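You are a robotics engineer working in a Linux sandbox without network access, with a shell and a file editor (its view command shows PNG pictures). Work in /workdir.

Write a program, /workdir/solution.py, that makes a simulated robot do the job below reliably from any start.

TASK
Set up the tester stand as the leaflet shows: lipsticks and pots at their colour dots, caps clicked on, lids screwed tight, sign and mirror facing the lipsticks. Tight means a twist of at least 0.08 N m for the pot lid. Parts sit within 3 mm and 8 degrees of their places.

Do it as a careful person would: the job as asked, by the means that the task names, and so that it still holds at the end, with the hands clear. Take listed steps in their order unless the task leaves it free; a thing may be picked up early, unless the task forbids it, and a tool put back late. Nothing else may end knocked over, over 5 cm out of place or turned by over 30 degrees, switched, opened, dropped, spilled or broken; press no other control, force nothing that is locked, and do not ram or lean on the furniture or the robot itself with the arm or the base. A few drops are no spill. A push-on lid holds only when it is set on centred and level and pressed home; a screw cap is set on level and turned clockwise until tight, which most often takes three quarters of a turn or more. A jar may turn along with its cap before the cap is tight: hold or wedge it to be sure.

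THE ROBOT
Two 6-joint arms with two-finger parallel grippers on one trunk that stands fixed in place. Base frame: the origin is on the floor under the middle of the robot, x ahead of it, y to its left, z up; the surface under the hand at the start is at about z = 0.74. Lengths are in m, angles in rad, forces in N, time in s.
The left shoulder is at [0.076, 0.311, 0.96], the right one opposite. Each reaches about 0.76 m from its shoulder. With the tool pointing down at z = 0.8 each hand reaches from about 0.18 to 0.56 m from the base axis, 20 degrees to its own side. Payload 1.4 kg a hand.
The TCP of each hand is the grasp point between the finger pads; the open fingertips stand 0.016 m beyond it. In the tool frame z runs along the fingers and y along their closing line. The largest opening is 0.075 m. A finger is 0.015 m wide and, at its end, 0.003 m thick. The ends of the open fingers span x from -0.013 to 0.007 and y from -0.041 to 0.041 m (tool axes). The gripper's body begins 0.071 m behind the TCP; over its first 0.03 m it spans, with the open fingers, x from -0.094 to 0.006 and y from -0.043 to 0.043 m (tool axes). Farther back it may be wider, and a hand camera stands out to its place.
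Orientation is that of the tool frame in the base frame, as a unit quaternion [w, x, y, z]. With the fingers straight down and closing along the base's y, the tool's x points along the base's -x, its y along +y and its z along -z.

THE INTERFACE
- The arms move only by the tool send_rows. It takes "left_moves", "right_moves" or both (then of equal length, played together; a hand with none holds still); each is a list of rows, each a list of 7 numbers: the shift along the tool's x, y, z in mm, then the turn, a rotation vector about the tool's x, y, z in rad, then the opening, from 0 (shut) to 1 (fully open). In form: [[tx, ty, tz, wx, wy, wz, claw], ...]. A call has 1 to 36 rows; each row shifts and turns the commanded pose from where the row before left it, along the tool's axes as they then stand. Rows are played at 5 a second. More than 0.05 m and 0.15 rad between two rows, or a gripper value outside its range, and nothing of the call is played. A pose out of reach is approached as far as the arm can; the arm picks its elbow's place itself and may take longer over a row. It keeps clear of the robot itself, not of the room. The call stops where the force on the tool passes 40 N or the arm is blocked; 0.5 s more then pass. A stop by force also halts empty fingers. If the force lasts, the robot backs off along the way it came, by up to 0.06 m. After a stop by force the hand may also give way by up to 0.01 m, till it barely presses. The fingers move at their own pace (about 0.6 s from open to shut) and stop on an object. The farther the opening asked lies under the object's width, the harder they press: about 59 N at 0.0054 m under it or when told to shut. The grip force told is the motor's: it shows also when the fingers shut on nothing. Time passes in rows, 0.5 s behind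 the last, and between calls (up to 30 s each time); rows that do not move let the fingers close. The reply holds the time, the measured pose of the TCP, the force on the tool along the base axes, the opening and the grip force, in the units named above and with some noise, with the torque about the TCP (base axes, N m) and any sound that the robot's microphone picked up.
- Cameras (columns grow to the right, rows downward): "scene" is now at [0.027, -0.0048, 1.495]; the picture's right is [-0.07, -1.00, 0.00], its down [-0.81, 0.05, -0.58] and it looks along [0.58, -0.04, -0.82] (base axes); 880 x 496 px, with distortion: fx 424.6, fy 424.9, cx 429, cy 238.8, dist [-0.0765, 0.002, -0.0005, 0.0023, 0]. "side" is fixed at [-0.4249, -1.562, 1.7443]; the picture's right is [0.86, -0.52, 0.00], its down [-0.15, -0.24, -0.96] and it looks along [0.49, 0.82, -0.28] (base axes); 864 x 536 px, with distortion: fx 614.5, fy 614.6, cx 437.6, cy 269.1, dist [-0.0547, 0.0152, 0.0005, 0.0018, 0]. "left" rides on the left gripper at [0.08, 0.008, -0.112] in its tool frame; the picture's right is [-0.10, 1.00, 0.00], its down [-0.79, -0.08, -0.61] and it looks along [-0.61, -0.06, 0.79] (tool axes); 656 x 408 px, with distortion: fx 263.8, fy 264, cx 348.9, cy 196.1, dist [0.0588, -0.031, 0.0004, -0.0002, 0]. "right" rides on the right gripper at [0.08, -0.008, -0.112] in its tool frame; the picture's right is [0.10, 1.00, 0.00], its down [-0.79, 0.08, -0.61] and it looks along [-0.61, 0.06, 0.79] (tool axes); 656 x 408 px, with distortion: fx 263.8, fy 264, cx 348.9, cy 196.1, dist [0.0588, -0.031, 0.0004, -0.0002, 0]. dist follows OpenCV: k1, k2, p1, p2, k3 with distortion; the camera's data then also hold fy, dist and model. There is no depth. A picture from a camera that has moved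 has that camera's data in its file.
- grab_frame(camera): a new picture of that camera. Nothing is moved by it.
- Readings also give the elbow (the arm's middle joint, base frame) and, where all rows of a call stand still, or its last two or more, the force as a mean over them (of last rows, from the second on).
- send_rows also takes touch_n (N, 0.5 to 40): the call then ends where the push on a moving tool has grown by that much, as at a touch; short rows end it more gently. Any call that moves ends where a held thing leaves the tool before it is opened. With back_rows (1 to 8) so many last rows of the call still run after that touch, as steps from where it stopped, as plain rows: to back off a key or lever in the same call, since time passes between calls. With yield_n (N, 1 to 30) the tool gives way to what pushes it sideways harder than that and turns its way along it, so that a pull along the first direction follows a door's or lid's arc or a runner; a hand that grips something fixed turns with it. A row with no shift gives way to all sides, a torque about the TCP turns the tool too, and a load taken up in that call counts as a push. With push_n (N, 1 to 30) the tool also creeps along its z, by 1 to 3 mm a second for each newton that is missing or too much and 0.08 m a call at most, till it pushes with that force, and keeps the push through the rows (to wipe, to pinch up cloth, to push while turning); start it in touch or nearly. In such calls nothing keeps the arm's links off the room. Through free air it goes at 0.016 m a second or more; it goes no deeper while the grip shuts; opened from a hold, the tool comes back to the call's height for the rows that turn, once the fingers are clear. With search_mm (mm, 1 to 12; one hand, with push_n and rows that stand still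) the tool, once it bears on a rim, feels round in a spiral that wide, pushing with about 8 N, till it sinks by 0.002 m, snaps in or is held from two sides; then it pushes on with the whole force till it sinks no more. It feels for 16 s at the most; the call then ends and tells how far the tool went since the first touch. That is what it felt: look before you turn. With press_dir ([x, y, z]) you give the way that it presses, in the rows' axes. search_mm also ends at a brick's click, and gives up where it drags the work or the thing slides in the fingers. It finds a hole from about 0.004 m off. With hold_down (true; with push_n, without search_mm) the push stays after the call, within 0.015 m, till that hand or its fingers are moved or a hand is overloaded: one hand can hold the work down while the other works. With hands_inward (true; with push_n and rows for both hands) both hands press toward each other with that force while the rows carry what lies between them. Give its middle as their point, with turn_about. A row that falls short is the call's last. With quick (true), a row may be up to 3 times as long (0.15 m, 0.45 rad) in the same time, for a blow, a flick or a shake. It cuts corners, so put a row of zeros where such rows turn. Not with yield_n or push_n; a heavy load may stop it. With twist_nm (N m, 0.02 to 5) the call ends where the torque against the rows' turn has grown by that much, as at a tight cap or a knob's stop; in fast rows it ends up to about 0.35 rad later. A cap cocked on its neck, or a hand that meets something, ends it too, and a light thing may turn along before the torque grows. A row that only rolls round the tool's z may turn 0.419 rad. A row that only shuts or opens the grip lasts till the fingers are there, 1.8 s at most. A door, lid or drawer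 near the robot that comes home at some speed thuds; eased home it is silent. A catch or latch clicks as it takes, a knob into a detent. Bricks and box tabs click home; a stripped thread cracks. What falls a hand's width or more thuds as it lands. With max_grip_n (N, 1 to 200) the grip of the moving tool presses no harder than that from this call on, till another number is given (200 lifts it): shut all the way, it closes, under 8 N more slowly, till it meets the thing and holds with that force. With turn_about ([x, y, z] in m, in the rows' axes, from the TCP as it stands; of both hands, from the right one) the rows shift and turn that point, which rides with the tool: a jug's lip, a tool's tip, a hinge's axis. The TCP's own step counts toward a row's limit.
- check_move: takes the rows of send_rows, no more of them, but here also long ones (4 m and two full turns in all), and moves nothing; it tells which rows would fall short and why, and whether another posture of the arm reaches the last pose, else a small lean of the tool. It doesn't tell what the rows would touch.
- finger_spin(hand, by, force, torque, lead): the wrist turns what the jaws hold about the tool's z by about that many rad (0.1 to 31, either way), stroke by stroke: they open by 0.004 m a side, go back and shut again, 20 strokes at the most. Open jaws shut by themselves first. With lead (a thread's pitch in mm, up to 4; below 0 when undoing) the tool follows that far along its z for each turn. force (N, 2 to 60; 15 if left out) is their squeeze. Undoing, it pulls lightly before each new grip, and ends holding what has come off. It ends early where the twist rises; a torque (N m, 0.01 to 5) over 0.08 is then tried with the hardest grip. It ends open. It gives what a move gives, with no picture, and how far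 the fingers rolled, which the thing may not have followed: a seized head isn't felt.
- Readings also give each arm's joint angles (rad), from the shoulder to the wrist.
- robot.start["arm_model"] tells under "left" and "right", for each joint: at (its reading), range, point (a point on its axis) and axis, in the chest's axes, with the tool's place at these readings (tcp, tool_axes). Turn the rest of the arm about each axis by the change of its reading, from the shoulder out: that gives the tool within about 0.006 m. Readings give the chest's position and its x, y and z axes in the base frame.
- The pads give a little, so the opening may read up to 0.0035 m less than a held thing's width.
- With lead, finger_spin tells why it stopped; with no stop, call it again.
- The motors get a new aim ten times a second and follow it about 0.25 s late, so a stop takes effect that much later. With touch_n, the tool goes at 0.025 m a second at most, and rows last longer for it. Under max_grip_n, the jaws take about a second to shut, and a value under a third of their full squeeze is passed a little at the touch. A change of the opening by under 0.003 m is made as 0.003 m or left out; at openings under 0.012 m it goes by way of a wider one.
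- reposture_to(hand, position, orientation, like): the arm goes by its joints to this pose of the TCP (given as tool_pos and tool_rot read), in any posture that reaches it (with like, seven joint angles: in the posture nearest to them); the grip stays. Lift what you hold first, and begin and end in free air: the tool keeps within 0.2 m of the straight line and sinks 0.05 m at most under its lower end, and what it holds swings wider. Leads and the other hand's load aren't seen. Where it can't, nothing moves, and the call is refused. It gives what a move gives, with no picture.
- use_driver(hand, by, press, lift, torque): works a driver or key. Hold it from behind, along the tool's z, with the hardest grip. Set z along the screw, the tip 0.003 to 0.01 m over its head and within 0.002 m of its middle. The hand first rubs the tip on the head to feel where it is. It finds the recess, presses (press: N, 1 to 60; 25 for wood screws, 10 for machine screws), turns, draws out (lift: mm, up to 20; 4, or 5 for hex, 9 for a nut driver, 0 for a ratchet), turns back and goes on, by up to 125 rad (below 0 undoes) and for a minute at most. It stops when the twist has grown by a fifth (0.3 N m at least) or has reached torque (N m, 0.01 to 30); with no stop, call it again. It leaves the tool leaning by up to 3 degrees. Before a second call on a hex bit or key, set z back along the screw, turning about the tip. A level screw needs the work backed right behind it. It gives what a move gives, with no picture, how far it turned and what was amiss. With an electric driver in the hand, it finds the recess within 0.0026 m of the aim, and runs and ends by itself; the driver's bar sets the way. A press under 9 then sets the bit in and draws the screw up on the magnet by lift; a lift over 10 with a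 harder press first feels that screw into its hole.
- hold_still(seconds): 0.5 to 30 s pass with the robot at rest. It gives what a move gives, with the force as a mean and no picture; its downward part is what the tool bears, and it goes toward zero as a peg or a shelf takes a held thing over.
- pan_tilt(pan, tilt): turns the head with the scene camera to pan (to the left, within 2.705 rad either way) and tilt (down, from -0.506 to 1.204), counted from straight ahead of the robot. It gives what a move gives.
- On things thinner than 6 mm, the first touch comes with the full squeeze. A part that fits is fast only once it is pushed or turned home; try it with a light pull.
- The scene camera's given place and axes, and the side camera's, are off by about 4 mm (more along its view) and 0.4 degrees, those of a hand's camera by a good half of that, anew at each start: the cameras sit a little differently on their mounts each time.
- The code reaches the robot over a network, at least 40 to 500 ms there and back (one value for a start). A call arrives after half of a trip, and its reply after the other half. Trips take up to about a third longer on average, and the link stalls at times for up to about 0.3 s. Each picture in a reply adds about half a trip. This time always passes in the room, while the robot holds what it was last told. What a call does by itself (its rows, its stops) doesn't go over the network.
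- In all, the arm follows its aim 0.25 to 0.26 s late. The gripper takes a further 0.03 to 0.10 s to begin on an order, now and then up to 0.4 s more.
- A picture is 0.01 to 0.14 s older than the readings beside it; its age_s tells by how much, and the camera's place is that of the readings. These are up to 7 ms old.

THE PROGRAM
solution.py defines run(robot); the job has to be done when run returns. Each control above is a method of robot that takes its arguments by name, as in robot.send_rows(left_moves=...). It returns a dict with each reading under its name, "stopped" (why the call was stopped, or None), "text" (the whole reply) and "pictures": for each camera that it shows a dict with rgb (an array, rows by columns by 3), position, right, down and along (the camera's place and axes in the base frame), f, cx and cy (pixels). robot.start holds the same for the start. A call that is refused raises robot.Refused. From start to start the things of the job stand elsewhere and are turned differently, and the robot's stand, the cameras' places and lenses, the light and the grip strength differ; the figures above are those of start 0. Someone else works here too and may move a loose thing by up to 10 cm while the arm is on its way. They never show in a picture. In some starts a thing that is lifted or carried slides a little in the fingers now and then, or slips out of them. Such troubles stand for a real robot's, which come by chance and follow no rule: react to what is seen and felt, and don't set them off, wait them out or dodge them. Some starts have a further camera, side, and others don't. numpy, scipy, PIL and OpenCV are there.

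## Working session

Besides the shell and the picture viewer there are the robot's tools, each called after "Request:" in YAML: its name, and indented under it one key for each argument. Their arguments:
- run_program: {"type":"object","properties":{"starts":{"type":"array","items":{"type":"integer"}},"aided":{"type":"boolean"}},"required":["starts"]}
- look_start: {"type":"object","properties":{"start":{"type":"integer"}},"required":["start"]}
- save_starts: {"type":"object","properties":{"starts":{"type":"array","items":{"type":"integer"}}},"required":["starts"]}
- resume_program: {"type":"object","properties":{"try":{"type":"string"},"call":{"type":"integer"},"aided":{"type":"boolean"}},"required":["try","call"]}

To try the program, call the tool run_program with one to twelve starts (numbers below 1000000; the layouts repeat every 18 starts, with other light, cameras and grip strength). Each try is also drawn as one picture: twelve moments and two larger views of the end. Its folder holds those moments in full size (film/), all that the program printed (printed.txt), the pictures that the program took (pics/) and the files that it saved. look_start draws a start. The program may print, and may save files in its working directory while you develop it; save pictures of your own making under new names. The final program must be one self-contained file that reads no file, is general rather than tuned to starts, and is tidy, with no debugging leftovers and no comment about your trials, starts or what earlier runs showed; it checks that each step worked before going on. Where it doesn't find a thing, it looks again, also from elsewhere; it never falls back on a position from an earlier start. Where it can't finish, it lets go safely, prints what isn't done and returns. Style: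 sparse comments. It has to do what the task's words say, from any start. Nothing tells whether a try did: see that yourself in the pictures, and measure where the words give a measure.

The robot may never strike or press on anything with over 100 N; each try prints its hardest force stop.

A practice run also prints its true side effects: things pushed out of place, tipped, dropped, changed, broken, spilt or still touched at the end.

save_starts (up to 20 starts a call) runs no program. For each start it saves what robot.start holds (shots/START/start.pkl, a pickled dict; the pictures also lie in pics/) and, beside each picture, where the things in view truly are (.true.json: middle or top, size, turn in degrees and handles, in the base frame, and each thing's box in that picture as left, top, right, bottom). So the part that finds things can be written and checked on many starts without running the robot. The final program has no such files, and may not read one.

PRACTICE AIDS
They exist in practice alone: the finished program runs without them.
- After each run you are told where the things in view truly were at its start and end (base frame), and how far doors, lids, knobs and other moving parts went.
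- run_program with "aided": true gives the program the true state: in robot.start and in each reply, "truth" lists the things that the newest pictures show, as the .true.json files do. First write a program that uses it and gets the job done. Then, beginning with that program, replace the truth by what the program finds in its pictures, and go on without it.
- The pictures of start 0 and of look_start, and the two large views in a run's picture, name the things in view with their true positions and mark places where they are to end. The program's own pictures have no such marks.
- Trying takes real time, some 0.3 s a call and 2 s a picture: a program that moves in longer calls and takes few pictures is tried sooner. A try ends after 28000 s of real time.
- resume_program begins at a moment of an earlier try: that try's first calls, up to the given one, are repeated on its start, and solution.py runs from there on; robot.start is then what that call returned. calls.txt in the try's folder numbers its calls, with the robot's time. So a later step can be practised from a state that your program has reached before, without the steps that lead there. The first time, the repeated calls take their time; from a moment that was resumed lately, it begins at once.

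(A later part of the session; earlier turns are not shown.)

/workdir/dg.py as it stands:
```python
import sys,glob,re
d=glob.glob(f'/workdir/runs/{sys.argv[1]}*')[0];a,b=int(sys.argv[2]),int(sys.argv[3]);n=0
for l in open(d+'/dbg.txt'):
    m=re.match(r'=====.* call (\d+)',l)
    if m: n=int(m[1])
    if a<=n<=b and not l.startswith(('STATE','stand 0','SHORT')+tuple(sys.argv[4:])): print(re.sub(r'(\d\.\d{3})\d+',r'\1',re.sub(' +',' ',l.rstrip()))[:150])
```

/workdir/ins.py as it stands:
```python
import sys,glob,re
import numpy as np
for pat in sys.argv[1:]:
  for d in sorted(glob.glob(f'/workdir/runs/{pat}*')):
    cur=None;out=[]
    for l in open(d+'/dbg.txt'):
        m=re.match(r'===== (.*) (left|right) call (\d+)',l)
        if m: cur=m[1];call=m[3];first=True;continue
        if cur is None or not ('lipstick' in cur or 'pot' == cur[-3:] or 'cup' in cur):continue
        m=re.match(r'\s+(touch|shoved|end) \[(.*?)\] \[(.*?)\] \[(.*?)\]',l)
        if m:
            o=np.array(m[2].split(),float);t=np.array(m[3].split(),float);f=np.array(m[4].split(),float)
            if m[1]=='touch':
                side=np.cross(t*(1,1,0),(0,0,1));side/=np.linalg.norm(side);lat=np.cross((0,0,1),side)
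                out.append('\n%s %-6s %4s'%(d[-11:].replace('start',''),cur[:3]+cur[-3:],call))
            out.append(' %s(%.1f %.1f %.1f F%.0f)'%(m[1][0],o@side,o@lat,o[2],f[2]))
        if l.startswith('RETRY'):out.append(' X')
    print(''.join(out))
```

Request:
run_program:
  starts: [30,31,32,33,34,35,18,19,20]

```text
start 30: the program ran to its end; ended at 1552 s after 880 calls; force stops 0; side effects: none; picture: runs/041_start30/film.png
truly, at the start (base frame, m): tester stand middle [0.505, -0.132, 0.76], turned -169.0 degrees; tester lipstick middle [0.53, 0.165, 0.78], turned -90.0 degrees; tester lipstick middle [0.301, 0.229, 0.774], turned 64.0 degrees; tester lipstick middle [0.471, 0.082, 0.78], turned -121.0 degrees; tester lipstick middle [0.53, 0.215, 0.78], turned -90.0 degrees; tester lipstick middle [0.462, 0.166, 0.78], turned -163.0 degrees; cream pot middle [0.475, -0.44, 0.764], turned -90.0 degrees; cream pot middle [0.48, -0.289, 0.764], turned 144.0 degrees; cream pot middle [0.471, -0.387, 0.764], turned -84.0 degrees; swab cup middle [0.657, -0.306, 0.78], turned -140.0 degrees; tester sign middle [0.655, 0.19, 0.796], turned -90.0 degrees; tester mirror middle [0.655, -0.415, 0.796], turned -90.0 degrees; lipstick cap middle [0.577, 0.269, 0.756], turned -163.0 degrees; lipstick cap middle [0.59, 0.22, 0.767], turned 0.0 degrees; lipstick cap middle [0.59, 0.165, 0.767], turned 0.0 degrees; lipstick cap middle [0.612, 0.128, 0.756], turned -78.0 degrees
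truly, at the end (base frame, m): tester stand middle [0.346, -0.046, 0.76], turned -90.0 degrees; tester lipstick middle [0.298, 0.054, 0.784], turned -141.0 degrees; tester lipstick middle [0.298, 0.004, 0.784], turned 37.0 degrees; tester lipstick middle [0.299, -0.046, 0.784], turned -172.0 degrees; tester lipstick middle [0.298, -0.097, 0.784], turned -160.0 degrees; tester lipstick middle [0.298, -0.147, 0.784], turned 47.0 degrees; cream pot middle [0.354, 0.052, 0.778], turned -2.0 degrees; cream pot middle [0.354, -0.013, 0.778], turned -91.0 degrees; cream pot middle [0.354, -0.076, 0.778], turned -2.0 degrees; swab cup middle [0.354, -0.145, 0.794], turned -90.0 degrees; tester sign middle [0.408, 0.003, 0.81], turned -90.0 degrees; tester mirror middle [0.408, -0.133, 0.81], turned -90.0 degrees; lipstick cap middle [0.298, -0.147, 0.803], turned 30.0 degrees; lipstick cap middle [0.298, 0.004, 0.803], turned -70.0 degrees; lipstick cap middle [0.299, -0.046, 0.803], turned -69.0 degrees; lipstick cap middle [0.298, -0.097, 0.803], turned -46.0 degrees
The tester stand is set up.

start 31: the program ran to its end; ended at 1817 s after 987 calls; force stops 0; side effects: none; picture: runs/041_start31/film.png
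truly, at the start (base frame, m): tester stand middle [0.534, -0.123, 0.76], turned -167.0 degrees; tester lipstick middle [0.53, 0.165, 0.78], turned -90.0 degrees; tester lipstick middle [0.395, 0.244, 0.749], turned 92.0 degrees; tester lipstick middle [0.462, 0.06, 0.774], turned -115.0 degrees; tester lipstick middle [0.53, 0.215, 0.78], turned -90.0 degrees; tester lipstick middle [0.392, 0.195, 0.749], turned -89.0 degrees; cream pot middle [0.495, -0.463, 0.764], turned -12.0 degrees; cream pot middle [0.476, -0.312, 0.764], turned 40.0 degrees; cream pot middle [0.502, -0.375, 0.764], turned -92.0 degrees; swab cup middle [0.633, -0.466, 0.78], turned -100.0 degrees; tester sign middle [0.655, 0.19, 0.796], turned -90.0 degrees; tester mirror middle [0.668, -0.413, 0.796], turned -90.0 degrees; lipstick cap middle [0.597, 0.277, 0.756], turned 98.0 degrees; lipstick cap middle [0.613, 0.209, 0.756], turned -177.0 degrees; lipstick cap middle [0.581, 0.171, 0.756], turned 174.0 degrees; lipstick cap middle [0.59, 0.11, 0.767], turned 0.0 degrees
truly, at the end (base frame, m): tester stand middle [0.345, -0.042, 0.76], turned -91.0 degrees; tester lipstick middle [0.299, 0.059, 0.784], turned -143.0 degrees; tester lipstick middle [0.298, 0.009, 0.784], turned 99.0 degrees; tester lipstick middle [0.297, -0.041, 0.784], turned -166.0 degrees; tester lipstick middle [0.296, -0.091, 0.784], turned -143.0 degrees; tester lipstick middle [0.295, -0.142, 0.784], turned 27.0 degrees; cream pot middle [0.355, 0.055, 0.778], turned -93.0 degrees; cream pot middle [0.354, -0.008, 0.778], turned 87.0 degrees; cream pot middle [0.353, -0.073, 0.778], turned -93.0 degrees; swab cup middle [0.352, -0.14, 0.794], turned -32.0 degrees; tester sign middle [0.408, 0.006, 0.81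], turned -91.0 degrees; tester mirror middle [0.406, -0.129, 0.81], turned -91.0 degrees; lipstick cap middle [0.295, -0.142, 0.803], turned 26.0 degrees; lipstick cap middle [0.297, -0.041, 0.803], turned 71.0 degrees; lipstick cap middle [0.298, 0.009, 0.803], turned 22.0 degrees; lipstick cap middle [0.299, 0.059, 0.803], turned -135.0 degrees
The tester stand is set up.

start 32: the program ran to its end; ended at 2546 s after 1309 calls; force stops 2, the hardest at 40 N; side effects: none; picture: runs/041_start32/film.png
truly, at the start (base frame, m): tester stand middle [0.48, -0.145, 0.76], turned -178.0 degrees; tester lipstick middle [0.507, 0.1, 0.78], turned 91.0 degrees; tester lipstick middle [0.443, 0.261, 0.778], turned -179.0 degrees; tester lipstick middle [0.468, 0.063, 0.78], turned -90.0 degrees; tester lipstick middle [0.529, 0.163, 0.78], turned -90.0 degrees; tester lipstick middle [0.46, 0.16, 0.78], turned 68.0 degrees; cream pot middle [0.482, -0.485, 0.764], turned 37.0 degrees; cream pot middle [0.475, -0.35, 0.764], turned -90.0 degrees; cream pot middle [0.475, -0.42, 0.764], turned -90.0 degrees; swab cup middle [0.721, -0.38, 0.757], turned -90.0 degrees; tester sign middle [0.654, 0.137, 0.796], turned -90.0 degrees; tester mirror middle [0.655, -0.465, 0.796], turned -90.0 degrees; lipstick cap middle [0.613, 0.228, 0.756], turned -113.0 degrees; lipstick cap middle [0.6, 0.195, 0.756], turned 163.0 degrees; lipstick cap middle [0.606, 0.147, 0.756], turned 143.0 degrees; lipstick cap middle [0.611, -0.01, 0.75], turned 97.0 degrees
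truly, at the end (base frame, m): tester stand middle [0.333, -0.049, 0.76], turned -91.0 degrees; tester lipstick middle [0.287, 0.053, 0.784], turned 35.0 degrees; tester lipstick middle [0.453, 0.271, 0.78], turned 174.0 degrees; tester lipstick middle [0.286, -0.049, 0.784], turned -107.0 degrees; tester lipstick middle [0.285, -0.097, 0.784], turned -165.0 degrees; tester lipstick middle [0.284, -0.148, 0.784], turned -102.0 degrees; cream pot middle [0.343, 0.049, 0.778], turned 87.0 degrees; cream pot middle [0.342, -0.015, 0.778], turned -2.0 degrees; cream pot middle [0.341, -0.079, 0.778], turned -92.0 degrees; swab cup middle [0.34, -0.146, 0.794], turned -158.0 degrees; tester sign middle [0.396, -0.001, 0.81], turned -91.0 degrees; tester mirror middle [0.394, -0.136, 0.81], turned -91.0 degrees; lipstick cap middle [0.284, -0.148, 0.803], turned 70.0 degrees; lipstick cap middle [0.287, 0.053, 0.803], turned 152.0 degrees; lipstick cap middle [0.286, -0.049, 0.803], turned 116.0 degrees; lipstick cap middle [0.285, -0.097, 0.803], turned 133.0 degrees
Not done: orange lipstick not in place; cap not in place

start 33: the program ran to its end; ended at 1817 s after 879 calls; force stops 1, the hardest at 40 N; side effects: none; picture: runs/041_start33/film.png
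truly, at the start (base frame, m): tester stand middle [0.512, 0.004, 0.76], turned -95.0 degrees; tester lipstick middle [0.53, 0.265, 0.78], turned -90.0 degrees; tester lipstick middle [0.28, 0.275, 0.774], turned 93.0 degrees; tester lipstick middle [0.491, 0.246, 0.78], turned -8.0 degrees; tester lipstick middle [0.53, 0.315, 0.78], turned -90.0 degrees; tester lipstick middle [0.363, 0.27, 0.774], turned -178.0 degrees; cream pot middle [0.466, -0.347, 0.764], turned -90.0 degrees; cream pot middle [0.465, -0.207, 0.764], turned -90.0 degrees; cream pot middle [0.482, -0.273, 0.764], turned 134.0 degrees; swab cup middle [0.603, -0.347, 0.78], turned 163.0 degrees; tester sign middle [0.655, 0.29, 0.796], turned -90.0 degrees; tester mirror middle [0.646, -0.321, 0.796], turned -90.0 degrees; lipstick cap middle [0.585, 0.39, 0.756], turned -139.0 degrees; lipstick cap middle [0.568, 0.299, 0.756], turned 12.0 degrees; lipstick cap middle [0.604, 0.271, 0.756], turned 168.0 degrees; lipstick cap middle [0.59, 0.21, 0.767], turned 0.0 degrees
truly, at the end (base frame, m): tester stand middle [0.336, -0.03, 0.76], turned -89.0 degrees; tester lipstick middle [0.285, 0.068, 0.784], turned 180.0 degrees; tester lipstick middle [0.286, 0.018, 0.784], turned 83.0 degrees; tester lipstick middle [0.287, -0.032, 0.784], turned 2.0 degrees; tester lipstick middle [0.289, -0.082, 0.784], turned -160.0 degrees; tester lipstick middle [0.291, -0.132, 0.784], turned 14.0 degrees; cream pot middle [0.342, 0.068, 0.778], turned -91.0 degrees; cream pot middle [0.343, 0.004, 0.778], turned -91.0 degrees; cream pot middle [0.345, -0.06, 0.778], turned 89.0 degrees; swab cup middle [0.347, -0.128, 0.794], turned -149.0 degrees; tester sign middle [0.397, 0.02, 0.81], turned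 -89.0 degrees; tester mirror middle [0.4, -0.116, 0.81], turned -89.0 degrees; lipstick cap middle [0.286, 0.018, 0.803], turned -145.0 degrees; lipstick cap middle [0.287, -0.032, 0.803], turned -173.0 degrees; lipstick cap middle [0.289, -0.082, 0.803], turned -151.0 degrees; lipstick cap middle [0.285, 0.068, 0.803], turned -68.0 degrees
The tester stand is set up.

start 34: the program ran to its end; ended at 1893 s after 996 calls; force stops 0; side effects: none; picture: runs/041_start34/film.png
truly, at the start (base frame, m): tester stand middle [0.471, -0.097, 0.76], turned 154.0 degrees; tester lipstick middle [0.529, 0.156, 0.78], turned -90.0 degrees; tester lipstick middle [0.287, 0.231, 0.774], turned -92.0 degrees; tester lipstick middle [0.463, 0.136, 0.78], turned 124.0 degrees; tester lipstick middle [0.552, 0.193, 0.78], turned -10.0 degrees; tester lipstick middle [0.469, 0.18, 0.78], turned -90.0 degrees; cream pot middle [0.475, -0.44, 0.764], turned -90.0 degrees; cream pot middle [0.475, -0.3, 0.764], turned -90.0 degrees; cream pot middle [0.462, -0.378, 0.764], turned -120.0 degrees; swab cup middle [0.721, -0.268, 0.774], turned -88.0 degrees; tester sign middle [0.654, 0.181, 0.796], turned -90.0 degrees; tester mirror middle [0.655, -0.415, 0.796], turned -90.0 degrees; lipstick cap middle [0.603, 0.279, 0.756], turned 5.0 degrees; lipstick cap middle [0.589, 0.211, 0.767], turned 0.0 degrees; lipstick cap middle [0.589, 0.156, 0.767], turned 0.0 degrees; lipstick cap middle [0.579, 0.109, 0.756], turned -164.0 degrees
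truly, at the end (base frame, m): tester stand middle [0.332, -0.04, 0.76], turned -94.0 degrees; tester lipstick middle [0.291, 0.063, 0.784], turned -144.0 degrees; tester lipstick middle [0.287, 0.013, 0.784], turned -107.0 degrees; tester lipstick middle [0.284, -0.037, 0.784], turned 43.0 degrees; tester lipstick middle [0.281, -0.087, 0.784], turned -86.0 degrees; tester lipstick middle [0.277, -0.137, 0.784], turned 174.0 degrees; cream pot middle [0.346, 0.057, 0.778], turned -6.0 degrees; cream pot middle [0.342, -0.007, 0.778], turned -6.0 degrees; cream pot middle [0.338, -0.071, 0.778], turned -6.0 degrees; swab cup middle [0.334, -0.138, 0.794], turned 90.0 degrees; tester sign middle [0.397, 0.003, 0.81], turned -94.0 degrees; tester mirror middle [0.388, -0.131, 0.81], turned -94.0 degrees; lipstick cap middle [0.277, -0.137, 0.803], turned -103.0 degrees; lipstick cap middle [0.291, 0.063, 0.803], turned -74.0 degrees; lipstick cap middle [0.287, 0.013, 0.803], turned -55.0 degrees; lipstick cap middle [0.281, -0.087, 0.803], turned -86.0 degrees
The tester stand is set up.

start 35: the program ran to its end; ended at 8654 s after 3933 calls; force stops 0; side effects: none; picture: runs/041_start35/film.png
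truly, at the start (base frame, m): tester stand middle [0.495, -0.036, 0.76], turned -168.0 degrees; tester lipstick middle [0.53, 0.265, 0.78], turned -90.0 degrees; tester lipstick middle [0.399, 0.369, 0.749], turned 91.0 degrees; tester lipstick middle [0.47, 0.215, 0.78], turned -90.0 degrees; tester lipstick middle [0.53, 0.315, 0.78], turned -90.0 degrees; tester lipstick middle [0.436, 0.256, 0.78], turned 114.0 degrees; cream pot middle [0.475, -0.34, 0.764], turned -90.0 degrees; cream pot middle [0.475, -0.2, 0.764], turned -90.0 degrees; cream pot middle [0.475, -0.27, 0.764], turned -90.0 degrees; swab cup middle [0.722, -0.22, 0.757], turned 89.0 degrees; tester sign middle [0.655, 0.29, 0.796], turned -90.0 degrees; tester mirror middle [0.655, -0.315, 0.796], turned -90.0 degrees; lipstick cap middle [0.592, 0.395, 0.756], turned 161.0 degrees; lipstick cap middle [0.59, 0.32, 0.767], turned 0.0 degrees; lipstick cap middle [0.59, 0.265, 0.767], turned 0.0 degrees; lipstick cap middle [0.567, 0.218, 0.756], turned -157.0 degrees
truly, at the end (base frame, m): tester stand middle [0.34, -0.036, 0.76], turned -96.0 degrees; tester lipstick middle [0.303, 0.069, 0.784], turned -147.0 degrees; tester lipstick middle [0.298, 0.019, 0.784], turned -34.0 degrees; tester lipstick middle [0.293, -0.03, 0.784], turned -128.0 degrees; tester lipstick middle [0.287, -0.081, 0.784], turned -167.0 degrees; tester lipstick middle [0.282, -0.131, 0.784], turned -48.0 degrees; cream pot middle [0.362, 0.06, 0.784], turned -6.0 degrees; cream pot middle [0.351, -0.003, 0.778], turned -6.0 degrees; cream pot middle [0.344, -0.067, 0.778], turned -6.0 degrees; swab cup middle [0.338, -0.134, 0.794], turned 82.0 degrees; tester sign middle [0.407, 0.004, 0.81], turned -96.0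 degrees; tester mirror middle [0.326, -0.405, 0.78], turned 64.0 degrees; lipstick cap middle [0.282, -0.131, 0.803], turned -106.0 degrees; lipstick cap middle [0.298, 0.019, 0.803], turned -62.0 degrees; lipstick cap middle [0.293, -0.03, 0.803], turned -76.0 degrees; lipstick cap middle [0.287, -0.081, 0.803], turned 156.0 degrees
Not done: lid not in place; lid not in place; lid not in place; mirror not in place

start 18: the program ran to its end; ended at 1709 s after 960 calls; force stops 0; side effects: none; picture: runs/041_start18/film.png
truly, at the start (base frame, m): tester stand middle [0.519, -0.083, 0.76], turned -86.0 degrees; tester lipstick middle [0.53, 0.165, 0.78], turned -90.0 degrees; tester lipstick middle [0.346, 0.301, 0.774], turned 80.0 degrees; tester lipstick middle [0.47, 0.115, 0.78], turned -90.0 degrees; tester lipstick middle [0.53, 0.215, 0.78], turned -90.0 degrees; tester lipstick middle [0.369, 0.204, 0.774], turned 170.0 degrees; cream pot middle [0.491, -0.428, 0.764], turned 50.0 degrees; cream pot middle [0.461, -0.271, 0.764], turned 135.0 degrees; cream pot middle [0.475, -0.37, 0.764], turned -90.0 degrees; swab cup middle [0.65, -0.292, 0.78], turned -179.0 degrees; tester sign middle [0.655, 0.19, 0.796], turned -90.0 degrees; tester mirror middle [0.655, -0.415, 0.796], turned -90.0 degrees; lipstick cap middle [0.602, 0.295, 0.756], turned 79.0 degrees; lipstick cap middle [0.6, 0.223, 0.756], turned 100.0 degrees; lipstick cap middle [0.568, 0.17, 0.756], turned -78.0 degrees; lipstick cap middle [0.576, 0.113, 0.756], turned -125.0 degrees
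truly, at the end (base frame, m): tester stand middle [0.327, -0.054, 0.76], turned -90.0 degrees; tester lipstick middle [0.28, 0.046, 0.784], turned -160.0 degrees; tester lipstick middle [0.279, -0.005, 0.784], turned 74.0 degrees; tester lipstick middle [0.279, -0.054, 0.784], turned -160.0 degrees; tester lipstick middle [0.28, -0.104, 0.784], turned -158.0 degrees; tester lipstick middle [0.28, -0.155, 0.784], turned 81.0 degrees; cream pot middle [0.335, 0.044, 0.778], turned 88.0 degrees; cream pot middle [0.335, -0.02, 0.778], turned 88.0 degrees; cream pot middle [0.336, -0.084, 0.778], turned -2.0 degrees; swab cup middle [0.348, -0.133, 0.791], turned -35.0 degrees; tester sign middle [0.389, -0.005, 0.81], turned -90.0 degrees; tester mirror middle [0.39, -0.14, 0.81], turned -89.0 degrees; lipstick cap middle [0.279, -0.054, 0.803], turned 5.0 degrees; lipstick cap middle [0.28, -0.104, 0.803], turned -56.0 degrees; lipstick cap middle [0.279, -0.005, 0.803], turned -64.0 degrees; lipstick cap middle [0.28, -0.155, 0.803], turned -153.0 degrees
The tester stand is set up.

start 19: the program ran to its end; ended at 1776 s after 953 calls; force stops 0; side effects: none; picture: runs/041_start19/film.png
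truly, at the start (base frame, m): tester stand middle [0.528, -0.136, 0.76], turned -165.0 degrees; tester lipstick middle [0.53, 0.165, 0.78], turned -90.0 degrees; tester lipstick middle [0.448, 0.29, 0.78], turned 177.0 degrees; tester lipstick middle [0.47, 0.115, 0.78], turned -90.0 degrees; tester lipstick middle [0.53, 0.24, 0.78], turned 38.0 degrees; tester lipstick middle [0.468, 0.159, 0.78], turned -109.0 degrees; cream pot middle [0.475, -0.44, 0.764], turned -90.0 degrees; cream pot middle [0.466, -0.282, 0.764], turned 0.0 degrees; cream pot middle [0.487, -0.373, 0.764], turned 90.0 degrees; swab cup middle [0.602, -0.315, 0.78], turned 125.0 degrees; tester sign middle [0.655, 0.19, 0.796], turned -90.0 degrees; tester mirror middle [0.655, -0.415, 0.796], turned -90.0 degrees; lipstick cap middle [0.607, 0.277, 0.756], turned 96.0 degrees; lipstick cap middle [0.593, 0.185, 0.756], turned -36.0 degrees; lipstick cap middle [0.576, 0.143, 0.756], turned -42.0 degrees; lipstick cap middle [0.632, 0.029, 0.75], turned 101.0 degrees
truly, at the end (base frame, m): tester stand middle [0.339, -0.04, 0.76], turned -91.0 degrees; tester lipstick middle [0.293, 0.06, 0.784], turned 97.0 degrees; tester lipstick middle [0.293, 0.011, 0.784], turned -56.0 degrees; tester lipstick middle [0.291, -0.039, 0.784], turned -163.0 degrees; tester lipstick middle [0.291, -0.089, 0.784], turned -15.0 degrees; tester lipstick middle [0.29, -0.14, 0.784], turned -41.0 degrees; cream pot middle [0.349, 0.058, 0.778], turned -3.0 degrees; cream pot middle [0.348, -0.006, 0.778], turned 87.0 degrees; cream pot middle [0.347, -0.07, 0.778], turned 87.0 degrees; swab cup middle [0.345, -0.138, 0.794], turned 176.0 degrees; tester sign middle [0.402, 0.008, 0.81], turned -91.0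 degrees; tester mirror middle [0.4, -0.128, 0.81], turned -91.0 degrees; lipstick cap middle [0.29, -0.14, 0.803], turned 72.0 degrees; lipstick cap middle [0.293, 0.011, 0.803], turned -66.0 degrees; lipstick cap middle [0.291, -0.039, 0.803], turned 66.0 degrees; lipstick cap middle [0.291, -0.089, 0.803], turned -43.0 degrees
The tester stand is set up.

start 20: the program ran to its end; ended at 1554 s after 936 calls; force stops 0; side effects: none; picture: runs/041_start20/film.png
truly, at the start (base frame, m): tester stand middle [0.54, -0.09, 0.76], turned -90.0 degrees; tester lipstick middle [0.536, 0.165, 0.78], turned -87.0 degrees; tester lipstick middle [0.395, 0.291, 0.774], turned 166.0 degrees; tester lipstick middle [0.483, 0.083, 0.78], turned -9.0 degrees; tester lipstick middle [0.533, 0.215, 0.78], turned -87.0 degrees; tester lipstick middle [0.382, 0.204, 0.774], turned 51.0 degrees; cream pot middle [0.485, -0.443, 0.764], turned 102.0 degrees; cream pot middle [0.463, -0.269, 0.764], turned -171.0 degrees; cream pot middle [0.472, -0.364, 0.764], turned -88.0 degrees; swab cup middle [0.669, -0.253, 0.78], turned -175.0 degrees; tester sign middle [0.659, 0.197, 0.796], turned -87.0 degrees; tester mirror middle [0.653, -0.403, 0.796], turned -88.0 degrees; lipstick cap middle [0.568, 0.284, 0.756], turned 111.0 degrees; lipstick cap middle [0.593, 0.224, 0.767], turned 3.0 degrees; lipstick cap middle [0.578, 0.164, 0.756], turned 89.0 degrees; lipstick cap middle [0.6, 0.093, 0.756], turned -152.0 degrees
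truly, at the end (base frame, m): tester stand middle [0.336, -0.043, 0.76], turned -90.0 degrees; tester lipstick middle [0.289, 0.057, 0.784], turned -156.0 degrees; tester lipstick middle [0.288, 0.008, 0.784], turned 156.0 degrees; tester lipstick middle [0.288, -0.043, 0.784], turned -60.0 degrees; tester lipstick middle [0.288, -0.093, 0.784], turned -158.0 degrees; tester lipstick middle [0.287, -0.142, 0.784], turned -19.0 degrees; cream pot middle [0.345, 0.055, 0.778], turned 177.0 degrees; cream pot middle [0.344, -0.009, 0.778], turned -92.0 degrees; cream pot middle [0.344, -0.073, 0.778], turned -92.0 degrees; swab cup middle [0.344, -0.141, 0.794], turned -126.0 degrees; tester sign middle [0.399, 0.005, 0.81], turned -91.0 degrees; tester mirror middle [0.398, -0.13, 0.81], turned -91.0 degrees; lipstick cap middle [0.288, 0.008, 0.803], turned -29.0 degrees; lipstick cap middle [0.289, 0.057, 0.803], turned -62.0 degrees; lipstick cap middle [0.288, -0.043, 0.803], turned 82.0 degrees; lipstick cap middle [0.287, -0.142, 0.803], turned 62.0 degrees
The tester stand is set up.
```

```bash
cd /workdir; python sm.py 041_start18 041_start32 | cut -c1-2600
```

```text
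041_start18 blu98 yel120 gre141 lid162 [RETRY] lid241 lid312 lid332 swa404 [RETRY]x3 [SLID12] [NOTE slide taken] [RETRY] pur445 [SLID5] pin468 ora489 red510 bro531 [RETRY] cap570 cap595 cap612 cap637 [RETRY] cap670 cap686 [SHORT] [!arm was stopped on its way: the arm fell short@693] cap705 cap731 cap747 [NOTE out of reach] cap767 cap792 cap812 cap837 cap853 mir878 sig919 [The tester stand is set up.] [cpu 94 calls 961]

041_start32 [STOPPED 62 stopped in row 12 (right hand): the held thing left the tool; the com] blu130 yel151 gre172 lid193 lid282 lid353 lid369 swa445 swa461 [STOPPED 474 stopped in row 1 (right hand): the held thing left the tool; the com] swa478 swa498 pur519 pin546 red574 bro600 [RETRY]x5 [!in fit: the brown lipstick does not go in] ora659 [!orange lipstick is out of reach@666] [!no orange lipstick is in sight and in reach@682] [!no orange lipstick is in sight and in reach@695] [!no orange lipstick is in sight and in reach@708] sig708 [RETRY]x5 [!no orange lipstick is in sight and in reach@835] [!no orange lipstick is in sight and in reach@848] cap860 cap880 [STOPPED 893 stopped in row 1 (left hand): the force on the tool passed its limit] [!grip missed the cap@897] cap909 cap925 cap942 cap967 cap984 cap1010 [RETRY] cap1043 cap1059 cap1084 [STOPPED 1091 stopped in row 4 (left hand): the force on the tool passed its limi] [!hand was stopped near the cap@1092] cap1104 cap1122 cap1139 [SHORT] [!arm was stopped on its way: the arm fell short@1145] cap1157 cap1178 mir1203 [!no orange lipstick is in sight and in reach@1245] [!no orange lipstick is in sight and in reach@1256] [!no orange lipstick is in sight and in reach@1269] [!no orange lipstick is in sight and in reach@1281] [!no orange lipstick is in sight and in reach@1294] [!no orange lipstick is in sight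 and in reach@1307] [Not done: orange lipstick not in place; cap not in place] [cpu 240 calls 1310]
```

View /workdir/runs/041_start18/film.png

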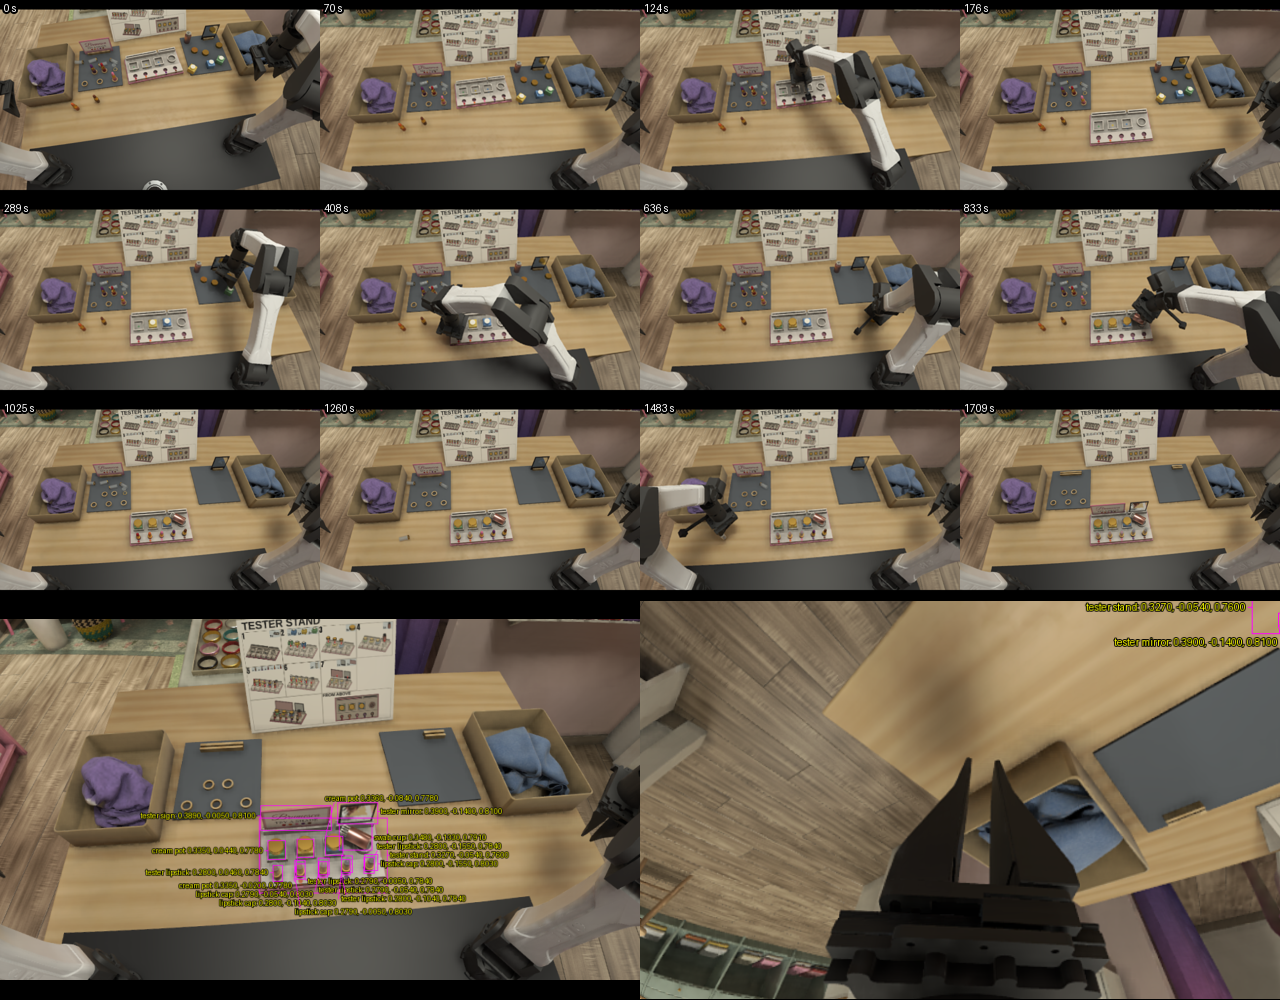

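```bash
cd /workdir && python dg.py 041_start18 400 446 | cut -c1-160 | head -70; python ins.py 041 | cut -c1-220 | head -90
```

```text
===== swab cup right call 404 769.5
spot 1 swab cup 0.4 0.39 [ 4. -1. 0.]
take swab cup 2.01 True lean 30.0 skew 0.0 0.047 0.036
sharpen 0.33 1.0 [ 0.358 -0.41 0.055]
sharpen 0.32 1.0 [-0.343 -0.073 -0.112]
miss [-2.7 0. -0.5 -0.4 -8.7 -1.1]
width 0.032 28.7
hold 0.29 [ 1.2 0. -0.3 0. 0.2 -0. ]
hold 0.36 [-0.6 -0. 0.1 -0. -0.2 0. ]
 touch [6.1 2. 2.5] [ 77. -143. -1.] [-0.9 -1.1 7.6] 0.032
 shoved [ 5.6 4.8 -2.7] [ 80. -144. 8.] [1.3 1.3 3.5] 0.032
RETRY
hold 0.31 [ 0. -0. -0. 0. 0.1 -0. ]
 touch [5.1 3.6 2.5] [ 80. -143. -3.] [-1.2 -0.1 7.3] 0.032
 shoved [6.7 4.5 1.4] [ 83. -146. -7.] [-2.6 -0.9 8.2] 0.032
RETRY
hold 0.29 [ 0.4 0. -0.1 -0. -0.2 0. ]
 touch [6.4 4. 1.6] [ 76. -139. -1.] [-0.3 -0.4 6.1] 0.032
 shoved [8.2 5.5 0.6] [ 81. -146. 6.] [-1.6 -0.6 6.6] 0.032
RETRY
SLID 0.012 0.001 0.283 0.236 0.227 0.261 True
NOTE slide taken
hold 0.33 [-0.5 0. 0.2 0. 0.3 -0. ]
 touch [ 0.3 -0.5 -3. ] [ 66. -130. 0.] [ 0.9 -0.1 2.4] 0.032
 shoved [-6. -2.5 -9.7] [ 59. -105. 1.] [-1.1 0.4 3. ] 0.032
RETRY
hold 0.32 [ 0.8 -0. -0.4 0. -0. -0. ]
 touch [ 2.6 0.7 -2.3] [ 69. -129. -1.] [0.2 0.3 2.2] 0.032
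 shoved [-3.4 -1.4 -9.8] [ 62. -108. -0.] [-0.8 -0.2 4.4] 0.032
 end [ 4.3 0.6 -11.9] [ 8. -14. -9.] [-3.9 -2.3 2.1] 0.032
seated swab cup 0.32 [ 0.3 -0.2 -0.9] [ 0.001 -0.001]
===== purple lipstick left call 445 832.5
spot 1 purple lipstick 0.56 0.56 [0. 0. 0.]
take purple lipstick 0.78 True lean 5.0 skew 0.0 0.033 0.023
sharpen 0.55 1.0 [ 0.038 -0.740 0.039]
sharpen 0.48 1.0 [0.148 0.289 0.035 ]
miss [ 0.6 1.7 0.7 -0.5 1.9 -2.4]
width 0.017 16.1
hold 0.4 [-1.5 -0.1 0. -0.2 -1.8 0. ]
SLID 0.005 0.0 0.428 0.318 0.222 0.351 False
hold 0.44 [ 3.5 0. 0. 0.2 0.9 -0. ]
 touch [ 0.1 -3.2 0.2] [-173. -99. -4.] [0.3 0. 4. ] 0.017
 shoved [-0.3 -0.8 -6.2] [-163. -98. -4.] [-0.3 -0.5 1.6] 0.017
 end [ -0.5 -0.6 -14.7] [ 3. -5. -6.] [-3.9 7.7 0.7] 0.017
seated purple lipstick 0.45 [ 0.4 -0. 3.8] [-0.001 -0.002]

041_18 blupot   98 t(-3.7 1.6 -2.6 F2) s(-1.1 2.4 -8.4 F2) e(-0.4 2.3 -15.2 F0)
041_18 yelpot  120 t(-3.1 0.7 -2.2 F2) s(-1.7 2.7 -7.3 F2) e(-0.9 2.4 -15.0 F-0)
041_18 grepot  141 t(-3.5 -1.6 -2.2 F1) s(-0.8 -0.8 -8.5 F1) e(0.3 -1.3 -14.7 F-0)
041_18 swacup  404 t(-6.3 1.1 2.5 F8) s(-7.2 -1.6 -2.7 F4) X
041_18 swacup  404 t(-6.2 -0.7 2.5 F7) s(-8.0 -0.7 1.4 F8) X
041_18 swacup  404 t(-7.5 -0.4 1.6 F6) s(-9.8 -0.9 0.6 F7) X
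041_18 swacup  404 t(-0.0 0.6 -3.0 F2) s(6.5 -0.5 -9.7 F3) X
041_18 swacup  404 t(-2.6 0.6 -2.3 F2) s(3.7 -0.4 -9.8 F4) e(-4.1 1.5 -11.9 F2)
041_18 purick  445 t(-2.8 1.5 0.2 F4) s(-0.5 0.7 -6.2 F2) e(-0.3 0.7 -14.7 F1)
041_18 pinick  468 t(-3.5 0.9 -1.5 F2) s(-2.3 1.1 -7.6 F1) e(-0.9 1.3 -13.8 F1)
041_18 oraick  489 t(-2.9 1.4 -2.1 F3) s(-1.7 0.2 -8.0 F2) e(0.5 0.5 -15.3 F1)
041_18 redick  510 t(-3.9 -0.5 -1.1 F2) s(-3.2 1.7 -7.3 F2) e(-1.9 0.6 -14.4 F-0)
041_18 broick  531 t(-3.5 2.5 -0.0 F7) s(-2.9 2.3 -0.3 F7) X
041_18 broick  531 t(-3.1 2.1 -0.7 F4) s(-0.0 1.7 -7.8 F1) e(0.7 1.6 -16.2 F1)

041_19 blupot   98 t(-3.7 -0.1 0.6 F4) s(-0.1 0.8 -4.6 F2) e(0.4 1.2 -13.1 F0)
041_19 yelpot  119 t(-2.3 -0.8 -0.8 F2) s(-0.9 -0.6 -6.7 F2) e(0.1 -1.2 -13.4 F0)
041_19 grepot  140 t(-0.1 -1.0 -4.3 F1) s(-1.2 -1.2 -9.2 F1) e(0.5 -1.3 -14.7 F0)
041_19 swacup  403 t(-0.2 -0.7 0.1 F8) s(-2.2 -0.3 -5.8 F2) e(-1.5 -0.8 -13.5 F-0)
041_19 broick  430 t(-2.6 -0.9 -2.4 F2) s(-0.3 -2.2 -10.7 F2) e(0.8 -2.4 -14.8 F1)
041_19 purick  457 t(-2.8 3.4 -1.6 F2) s(-4.8 1.0 -3.6 F2) e(-3.0 -0.1 -14.2 F-0)
041_19 pinick  484 t(-3.5 0.8 -1.1 F1) s(-3.4 0.8 -7.0 F2) e(-1.9 1.6 -13.9 F1)
041_19 oraick  510 t(-2.6 -1.3 -2.7 F2) s(-3.4 -1.6 -2.8 F7) e(-3.5 -1.4 -2.1 F9) X
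041_19 oraick  510 t(-2.7 0.8 -1.7 F2) s(-2.0 -0.3 -8.5 F2) e(-1.1 -1.2 -15.1 F1)
041_19 redick  543 t(-4.2 -1.1 -1.5 F2) s(-4.1 1.4 -7.9 F2) e(-2.2 2.6 -16.7 F0)

041_20 blupot   86 t(-2.5 0.1 -0.2 F4) s(-0.4 0.3 -6.7 F1) e(-0.2 1.5 -13.0 F1)
041_20 yelpot  107 t(-3.7 -1.6 -1.4 F3) s(-0.6 0.0 -6.3 F2) e(0.0 -0.7 -15.4 F-0)
041_20 grepot  128 t(-2.5 -1.0 -3.1 F1) s(-1.6 -1.8 -7.6 F2) e(-0.5 -2.0 -14.8 F0)
041_20 swacup  364 t(1.3 1.9 -5.2 F2) s(2.9 2.3 -10.4 F2) e(2.2 2.2 -15.2 F0)
041_20 broick  389 t(-4.5 2.0 0.4 F3) s(-0.7 0.6 -6.4 F2) e(0.4 0.7 -15.0 F-0)
041_20 purick  412 t(-3.4 2.2 -1.9 F3) s(-2.2 1.4 -8.5 F1) e(-0.7 1.0 -16.6 F1)
041_20 pinick  433 t(-3.0 0.8 -0.5 F2) s(-1.2 -0.9 -6.4 F3) e(-1.1 0.2 -15.1 F0)
041_20 oraick  454 t(-3.1 -0.1 -1.5 F2) s(-1.7 0.7 -8.2 F3) e(0.6 1.1 -16.0 F1)
041_20 redick  475 t(-2.9 0.1 -1.4 F3) s(-3.0 1.2 -7.7 F1) e(-1.4 0.5 -13.4 F0)

041_30 blupot  113 t(-2.0 0.9 -2.2 F3) s(-1.0 -0.3 -8.3 F2) e(0.1 1.3 -14.5 F0)
041_30 yelpot  134 t(-2.4 -2.0 -1.3 F2) s(-1.3 -2.0 -9.1 F1) e(-0.7 -0.9 -14.0 F0)
041_30 grepot  155 t(-0.5 -0.8 -4.2 F1) s(-0.9 -0.9 -7.3 F1) e(-0.1 -1.6 -13.3 F-0)
041_30 swacup  465 t(-2.1 1.2 -2.1 F2) s(-1.4 0.3 -8.8 F3) e(-1.6 0.4 -12.2 F0)
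041_30 purick  486 t(-3.5 1.4 -1.0 F2) s(-1.3 1.3 -7.1 F3) e(-0.2 2.0 -13.8 F-0)
041_30 pinick  509 t(-3.4 -1.6 -0.8 F2) s(-2.3 0.6 -8.7 F2) e(-0.9 0.3 -13.4 F2)
041_30 oraick  530 t(-4.1 0.7 -1.9 F2) s(-1.5 1.0 -8.3 F2) e(0.5 0.8 -13.6 F0)
041_30 redick  551 t(-2.0 -2.2 -1.3 F6) s(-6.6 0.7 -3.5 F6) X
041_30 redick  551 t(-2.3 0.4 -2.1 F2) s(-2.1 1.6 -7.9 F2) e(-1.0 1.1 -14.6 F1)
041_30 broick  577 t(-3.2 -0.8 -0.6 F2) s(-2.0 0.7 -6.5 F2) e(-0.0 1.4 -16.6 F2)

041_31 blupot   82 t(-4.2 -0.9 -0.0 F4) s(-0.5 0.3 -6.1 F2) e(-0.2 1.2 -13.4 F-0)
041_31 yelpot  103 t(-3.1 -2.2 -1.6 F3) s(0.0 -1.7 -7.5 F1) e(0.4 -2.3 -15.5 F0)
041_31 grepot  124 t(-2.7 -0.9 3.7 F7) s(0.5 -0.1 -5.1 F2) e(0.3 -0.1 -9.8 F1)
041_31 swacup  410 t(-0.4 1.0 -3.6 F3) s(0.1 0.8 -7.4 F7) e(-0.8 1.0 -9.0 F5)
041_31 broick  465 t(-4.3 1.9 -1.3 F2) s(-5.2 1.5 -6.0 F3) e(-3.8 1.7 -13.9 F-0)
041_31 purick  492 t(-3.6 1.4 -2.0 F2) s(-3.2 2.1 -8.3 F2) e(-1.7 1.4 -14.9 F-0)
041_31 pinick  513 t(-3.1 1.5 -1.9 F2) s(-2.4 1.6 -7.6 F2) e(-0.7 2.0 -15.4 F-0)
041_31 oraick  567 t(-3.7 0.4 -1.1 F2) s(-1.1 0.9 -7.2 F1) e(0.6 1.7 -16.6 F1)
041_31 redick  588 t(-3.3 -0.9 -1.4 F4) s(-6.4 -0.2 -2.6 F6) X
041_31 redick  588 t(-3.5 1.2 -1.4 F1) s(-3.4 2.5 -6.6 F2) e(-2.5 1.9 -15.4 F0)

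041_32 blupot  130 t(-2.8 0.4 -0.9 F1) s(-0.7 1.2 -8.0 F2) e(0.2 0.8 -13.7 F0)
041_32 yelpot  151 t(-1.8 -0.7 -1.8 F1) s(-1.2 -1.3 -7.4 F2) e(-0.4 -1.3 -13.5 F0)
041_32 grepot  172 t(-3.6 -1.9 0.3 F4) s(0.3 -1.0 -5.3 F2) e(0.2 -1.1 -12.7 F-0)
041_32 swacup  498 t(-2.5 -0.7 -0.9 F4) s(1.6 -0.5 -7.3 F2) e(1.8 -0.3 -13.3 F1)
041_32 purick  519 t(-3.5 1.6 -1.3 F2) s(-3.6 1.9 -6.9 F3) e(-2.5 1.8 -14.3 F0)
041_32 pinick  546 t(-4.6 -0.1 -0.6 F2) s(-2.5 0.6 -6.2 F2) e(-1.3 1.1 -12.1 F1)
041_32 redick  574 t(-4.3 -1.2 -0.9 F2) s(-3.7 0.7 -7.2 F3) e(-2.6 0.8 -13.4 F1)
041_32 broick  600 t(-3.1 -2.0 -0.8 F2) s(9.2 -3.0 -2.7 F6) X
041_32 broick  600 t(-2.2 -1.3 -1.0 F2) s(17.6 -1.6 -3.0 F4) X
041_32 broick  600 t(-5.2 -0.2 -1.6 F1) s(8.8 -0.6 -2.9 F5) X
041_32 broick  600 t(-0.5 -1.0 0.3 F3) s(17.2 -2.3 -3.0 F4) X
041_32 broick  600 t(-3.6 -0.2 -1.0 F1) s(23.8 -1.4 -2.5 F3) X
041_32 broick  600 t(-3.6 0.7 -1.3 F5) s(-0.2 -0.1 -9.9 F3) e(-0.9 0.5 -16.2 F0)

041_33 blupot   99 t(-3.3 -0.5 -0.0 F4) s(1.6 -0.3 -6.5 F2) e(0.9 -0.3 -13.8 F1)
041_33 yelpot  120 t(-2.5 -1.6 -0.7 F4) s(-0.3 0.9 -7.4 F1) e(0.2 1.6 -14.2 F0)
041_33 grepot  141 t(-1.4 -1.5 -2.4 F2) s(-1.4 -0.6 -8.7 F2) e(0.8 -0.4 -14.6 F0)
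041_33 swacup  375 t(-1.5 0.3 -2.4 F2) s(-1.7 -0.3 -8.6 F3) e(-2.0 0.4 -13.7 F1)
041_33 purick  400 t(-4.7 2.5 -0.9 F2) s(-1.8 1.0 -7.4 F1) e(-0.2 0.8 -15.4 F0)
041_33 pinick  427 t(-3.8 1.4 -1.3 F2) s(-1.6 0.8 -7.1 F2) e(0.6 1.0 -13.4 F1)
041_33 oraick  448 t(-3.4 0.3 -1.8 F3) s(-1.8 0.0 -8.2 F2) e(-0.0 1.1 -14.7 F-0)
041_33 redick  469 t(-4.3 -0.6 -0.5 F2) s(-4.6 1.1 -2.7 F4) e(-1.2 1.9 -14.6 F0)
041_33 broick  490 t(-3.0 0.3 -2.6 F2) s(-0.6 0.6 -9.1 F2) e(0.0 0.2 -15.2 F1)

041_34 blupot   82 t(-3.0 1.0 0.1 F4) s(0.2 -0.1 -6.8 F2) e(0.3 -0.3 -13.5 F0)
041_34 yelpot  103 t(-1.6 -0.1 -2.2 F3) s(-0.9 -1.8 -8.5 F2) e(0.1 -1.1 -13.8 F0)
041_34 grepot  124 t(-2.8 -2.8 1.2 F5) s(-2.0 -2.7 0.4 F7) X
041_34 grepot  124 t(-1.5 -0.3 0.3 F3) s(-0.2 0.6 -4.5 F1) e(0.1 -0.8 -12.4 F1)
041_34 swacup  399 t(-2.5 0.8 -1.1 F4) s(2.6 0.6 -7.6 F3) e(3.0 1.0 -13.8 F1)
041_34 broick  420 t(-2.2 2.9 -2.2 F3) s(-2.0 2.2 -2.6 F5) e(-1.3 2.1 -4.3 F4) X
041_34 broick  420 t(-3.2 0.8 -1.9 F1) s(-4.0 0.8 -3.1 F5) e(-4.3 1.9 -4.7 F4) X
```

```bash
cd /workdir && python sm.py 041_start35 | cut -c1-2600; python sm.py 041_start30 041_start31 041_start33 041_start34 041_start19 041_start20 | cut -c1-1200
```

```text
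041_start35 blu82 [STOPPED 94 stopped in row 7 (right hand): the held thing left the tool; the comm] [!in fit: the arm was stopped on its way: stopped in row 7 (right hand): the held] [!arm was stopped on its way: stopped in row 7 (right hand): the held thing left ] blu111 [RETRY]x5 [!in fit: the blue pot does not go in] [RETRY] <0.36,6.3> <0.28,8.1> <0.29,7.6> [!blue pot is not in its seat@183] <0.0,0.> <0.27,6.5> <0.28,8.1> yel201 gre221 [!no blue pot is in sight and in reach@242] <0.0,0.> <0.32,6.7> <0.27,8.4> [!no blue pot is in sight and in reach@278] mir278 <0.0,0.> <0.33,6.3> <0.28,5.8> lid370 [RETRY] [STOPPED 399 stopped in row 17 (right hand): the held thing left the tool; the co] [!in fit: the arm was stopped: stopped in row 17 (right hand): the held thing lef] [!arm was stopped: stopped in row 17 (right hand): the held thing left the tool; ] lid416 [RETRY] [SLID6] [NOTE slide taken] [RETRY]x3 [!in fit: the lid does not find its thread] [RETRY]x2 [SLID-5] [NOTE slide taken] [RETRY]x2 [!in fit: the lid does not find its thread] [!lid does not find its thread@510] lid568 [RETRY]x4 [!in fit: the lid does not find its thread] [RETRY]x4 [!in fit: the lid does not find its thread] [!lid does not find its thread@658] lid698 [RETRY]x4 [!in fit: the lid does not find its thread] [RETRY]x4 [!in fit: the lid does not find its thread] [!lid does not find its thread@786] lid845 [RETRY]x4 [!in fit: the lid does not find its thread] [SLID9] [RETRY]x4 [!in fit: the lid does not find its thread] [!lid does not find its thread@933] lid972 [RETRY]x4 [!in fit: the lid does not find its thread] ... [!no mirror is in sight and in reach@3822] [!no mirror is in sight and in reach@3853] [!no mirror is in sight and in reach@3900] [!no mirror is in sight and in reach@3931] [Not done: lid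 not in place; lid not in place; lid not in place; mirror not in pl] [cpu 349 calls 3934]

041_start19 blu98 yel119 gre140 lid161 [RETRY] lid243 [SLID4] lid313 lid329 swa403 bro430 pur457 pin484 ora510 [RETRY] red543 cap584 cap600 cap617 cap642 cap658 cap683 cap708 cap724 cap749 cap765 [RETRY] cap799 cap815 cap841 [RETRY] mir874 sig916 [The tester stand is set up.] [cpu 99 calls 954]

041_start20 blu86 yel107 gre128 lid149 lid220 lid292 swa364 bro389 pur412 pin433 ora454 red475 cap509 [RETRY] cap545 cap561 cap581 cap606 cap623 cap639 [RETRY] cap678 cap694 cap714 cap739 cap755 [RETRY] mir789 sig831 [RETRY]x4 [The tester stand is set up.] [cpu 87 calls 937]

041_start30 blu113 yel134 gre155 lid176 [RETRY] lid285 lid374 [SLID-5] swa465 pur486 pin509 ora530 red551 [RETRY] bro577 cap612 cap641 cap667 [RETRY] cap699 cap715 cap731 [RETRY] cap765 cap781 mir806 sig843 [The tester stand is set up.] [cpu 77 calls 881]

041_start31 blu82 yel103 gre124 [NOTE doubt] lid158 lid227 lid322 lid342 swa410 bro431 bro449 bro465 pur492 pin513 ora534 ora550 ora567 red588 [RETRY] cap633 cap658 cap674 cap690 cap715 cap737 cap757 cap782 cap802 [RETRY] cap836 cap858 cap879 mir904 sig941 [The tester stand is set up.] [cpu 112 calls 988]

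041_start33 blu99 yel120 gre141 lid162 lid235 lid307 swa375 pur400 pin427 ora448 red469 bro490 cap526 cap555 cap572 [STOPPED 579 stopped in row 4 (left hand): the force on the tool passed its limit] [!hand was stopped near the cap@580] cap592 cap608 cap637 cap653 cap678 cap703 cap719 cap744 cap767 mir792 sig838 [The tester stand is set up.] [cpu 90 calls 880]

041_start34 blu82 yel103 gre124 [RETRY] <0.61,5.9> lid150 lid216 lid289 swa367 swa383 swa399 [SLID9] bro420 [RETRY]x2 pur462 pin489 ora515 red536 cap576 [RETRY] cap609 cap635 cap651 cap667 [RETRY]x2 cap709 cap729 cap754 cap770 cap792 [SHORT] [REFUSED reposture_to it found no way there; nothing moved] [!arm was stopped on its way: the arm fell short@797] cap809 [!grip missed the cap@823] cap836 [SHORT] [STOPPED 842 stopped (left hand): the arm was blocked (arm near the robot's body)] [!arm was stopped on its way: the arm fell short@842] cap854 cap878 [RETRY] mir912 sig954 [The tester stand is set up.] [cpu 122 calls 996]
```

```bash
cd /workdir && cat pv.py; python pv.py 041_start18 404-446
```

```text
from lib import *
log=loadlog(sys.argv[1]);ims=[]
for a in sys.argv[2:]:
    lo,hi=(map(int,a.split('-')) if '-' in a else (int(a),int(a)))
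    for i in range(lo,min(hi+1,len(log))):
        if log[i][0]=='grab_frame':
            im=cv2.imdecode(list(log[i][2]['pictures'].values())[0]['rgb'],-1);cv2.putText(im,str(i),(5,20),0,.7,(0,255,255),2);ims.append(im)
show(tile(ims,2 if len(ims)<5 else 3))
```

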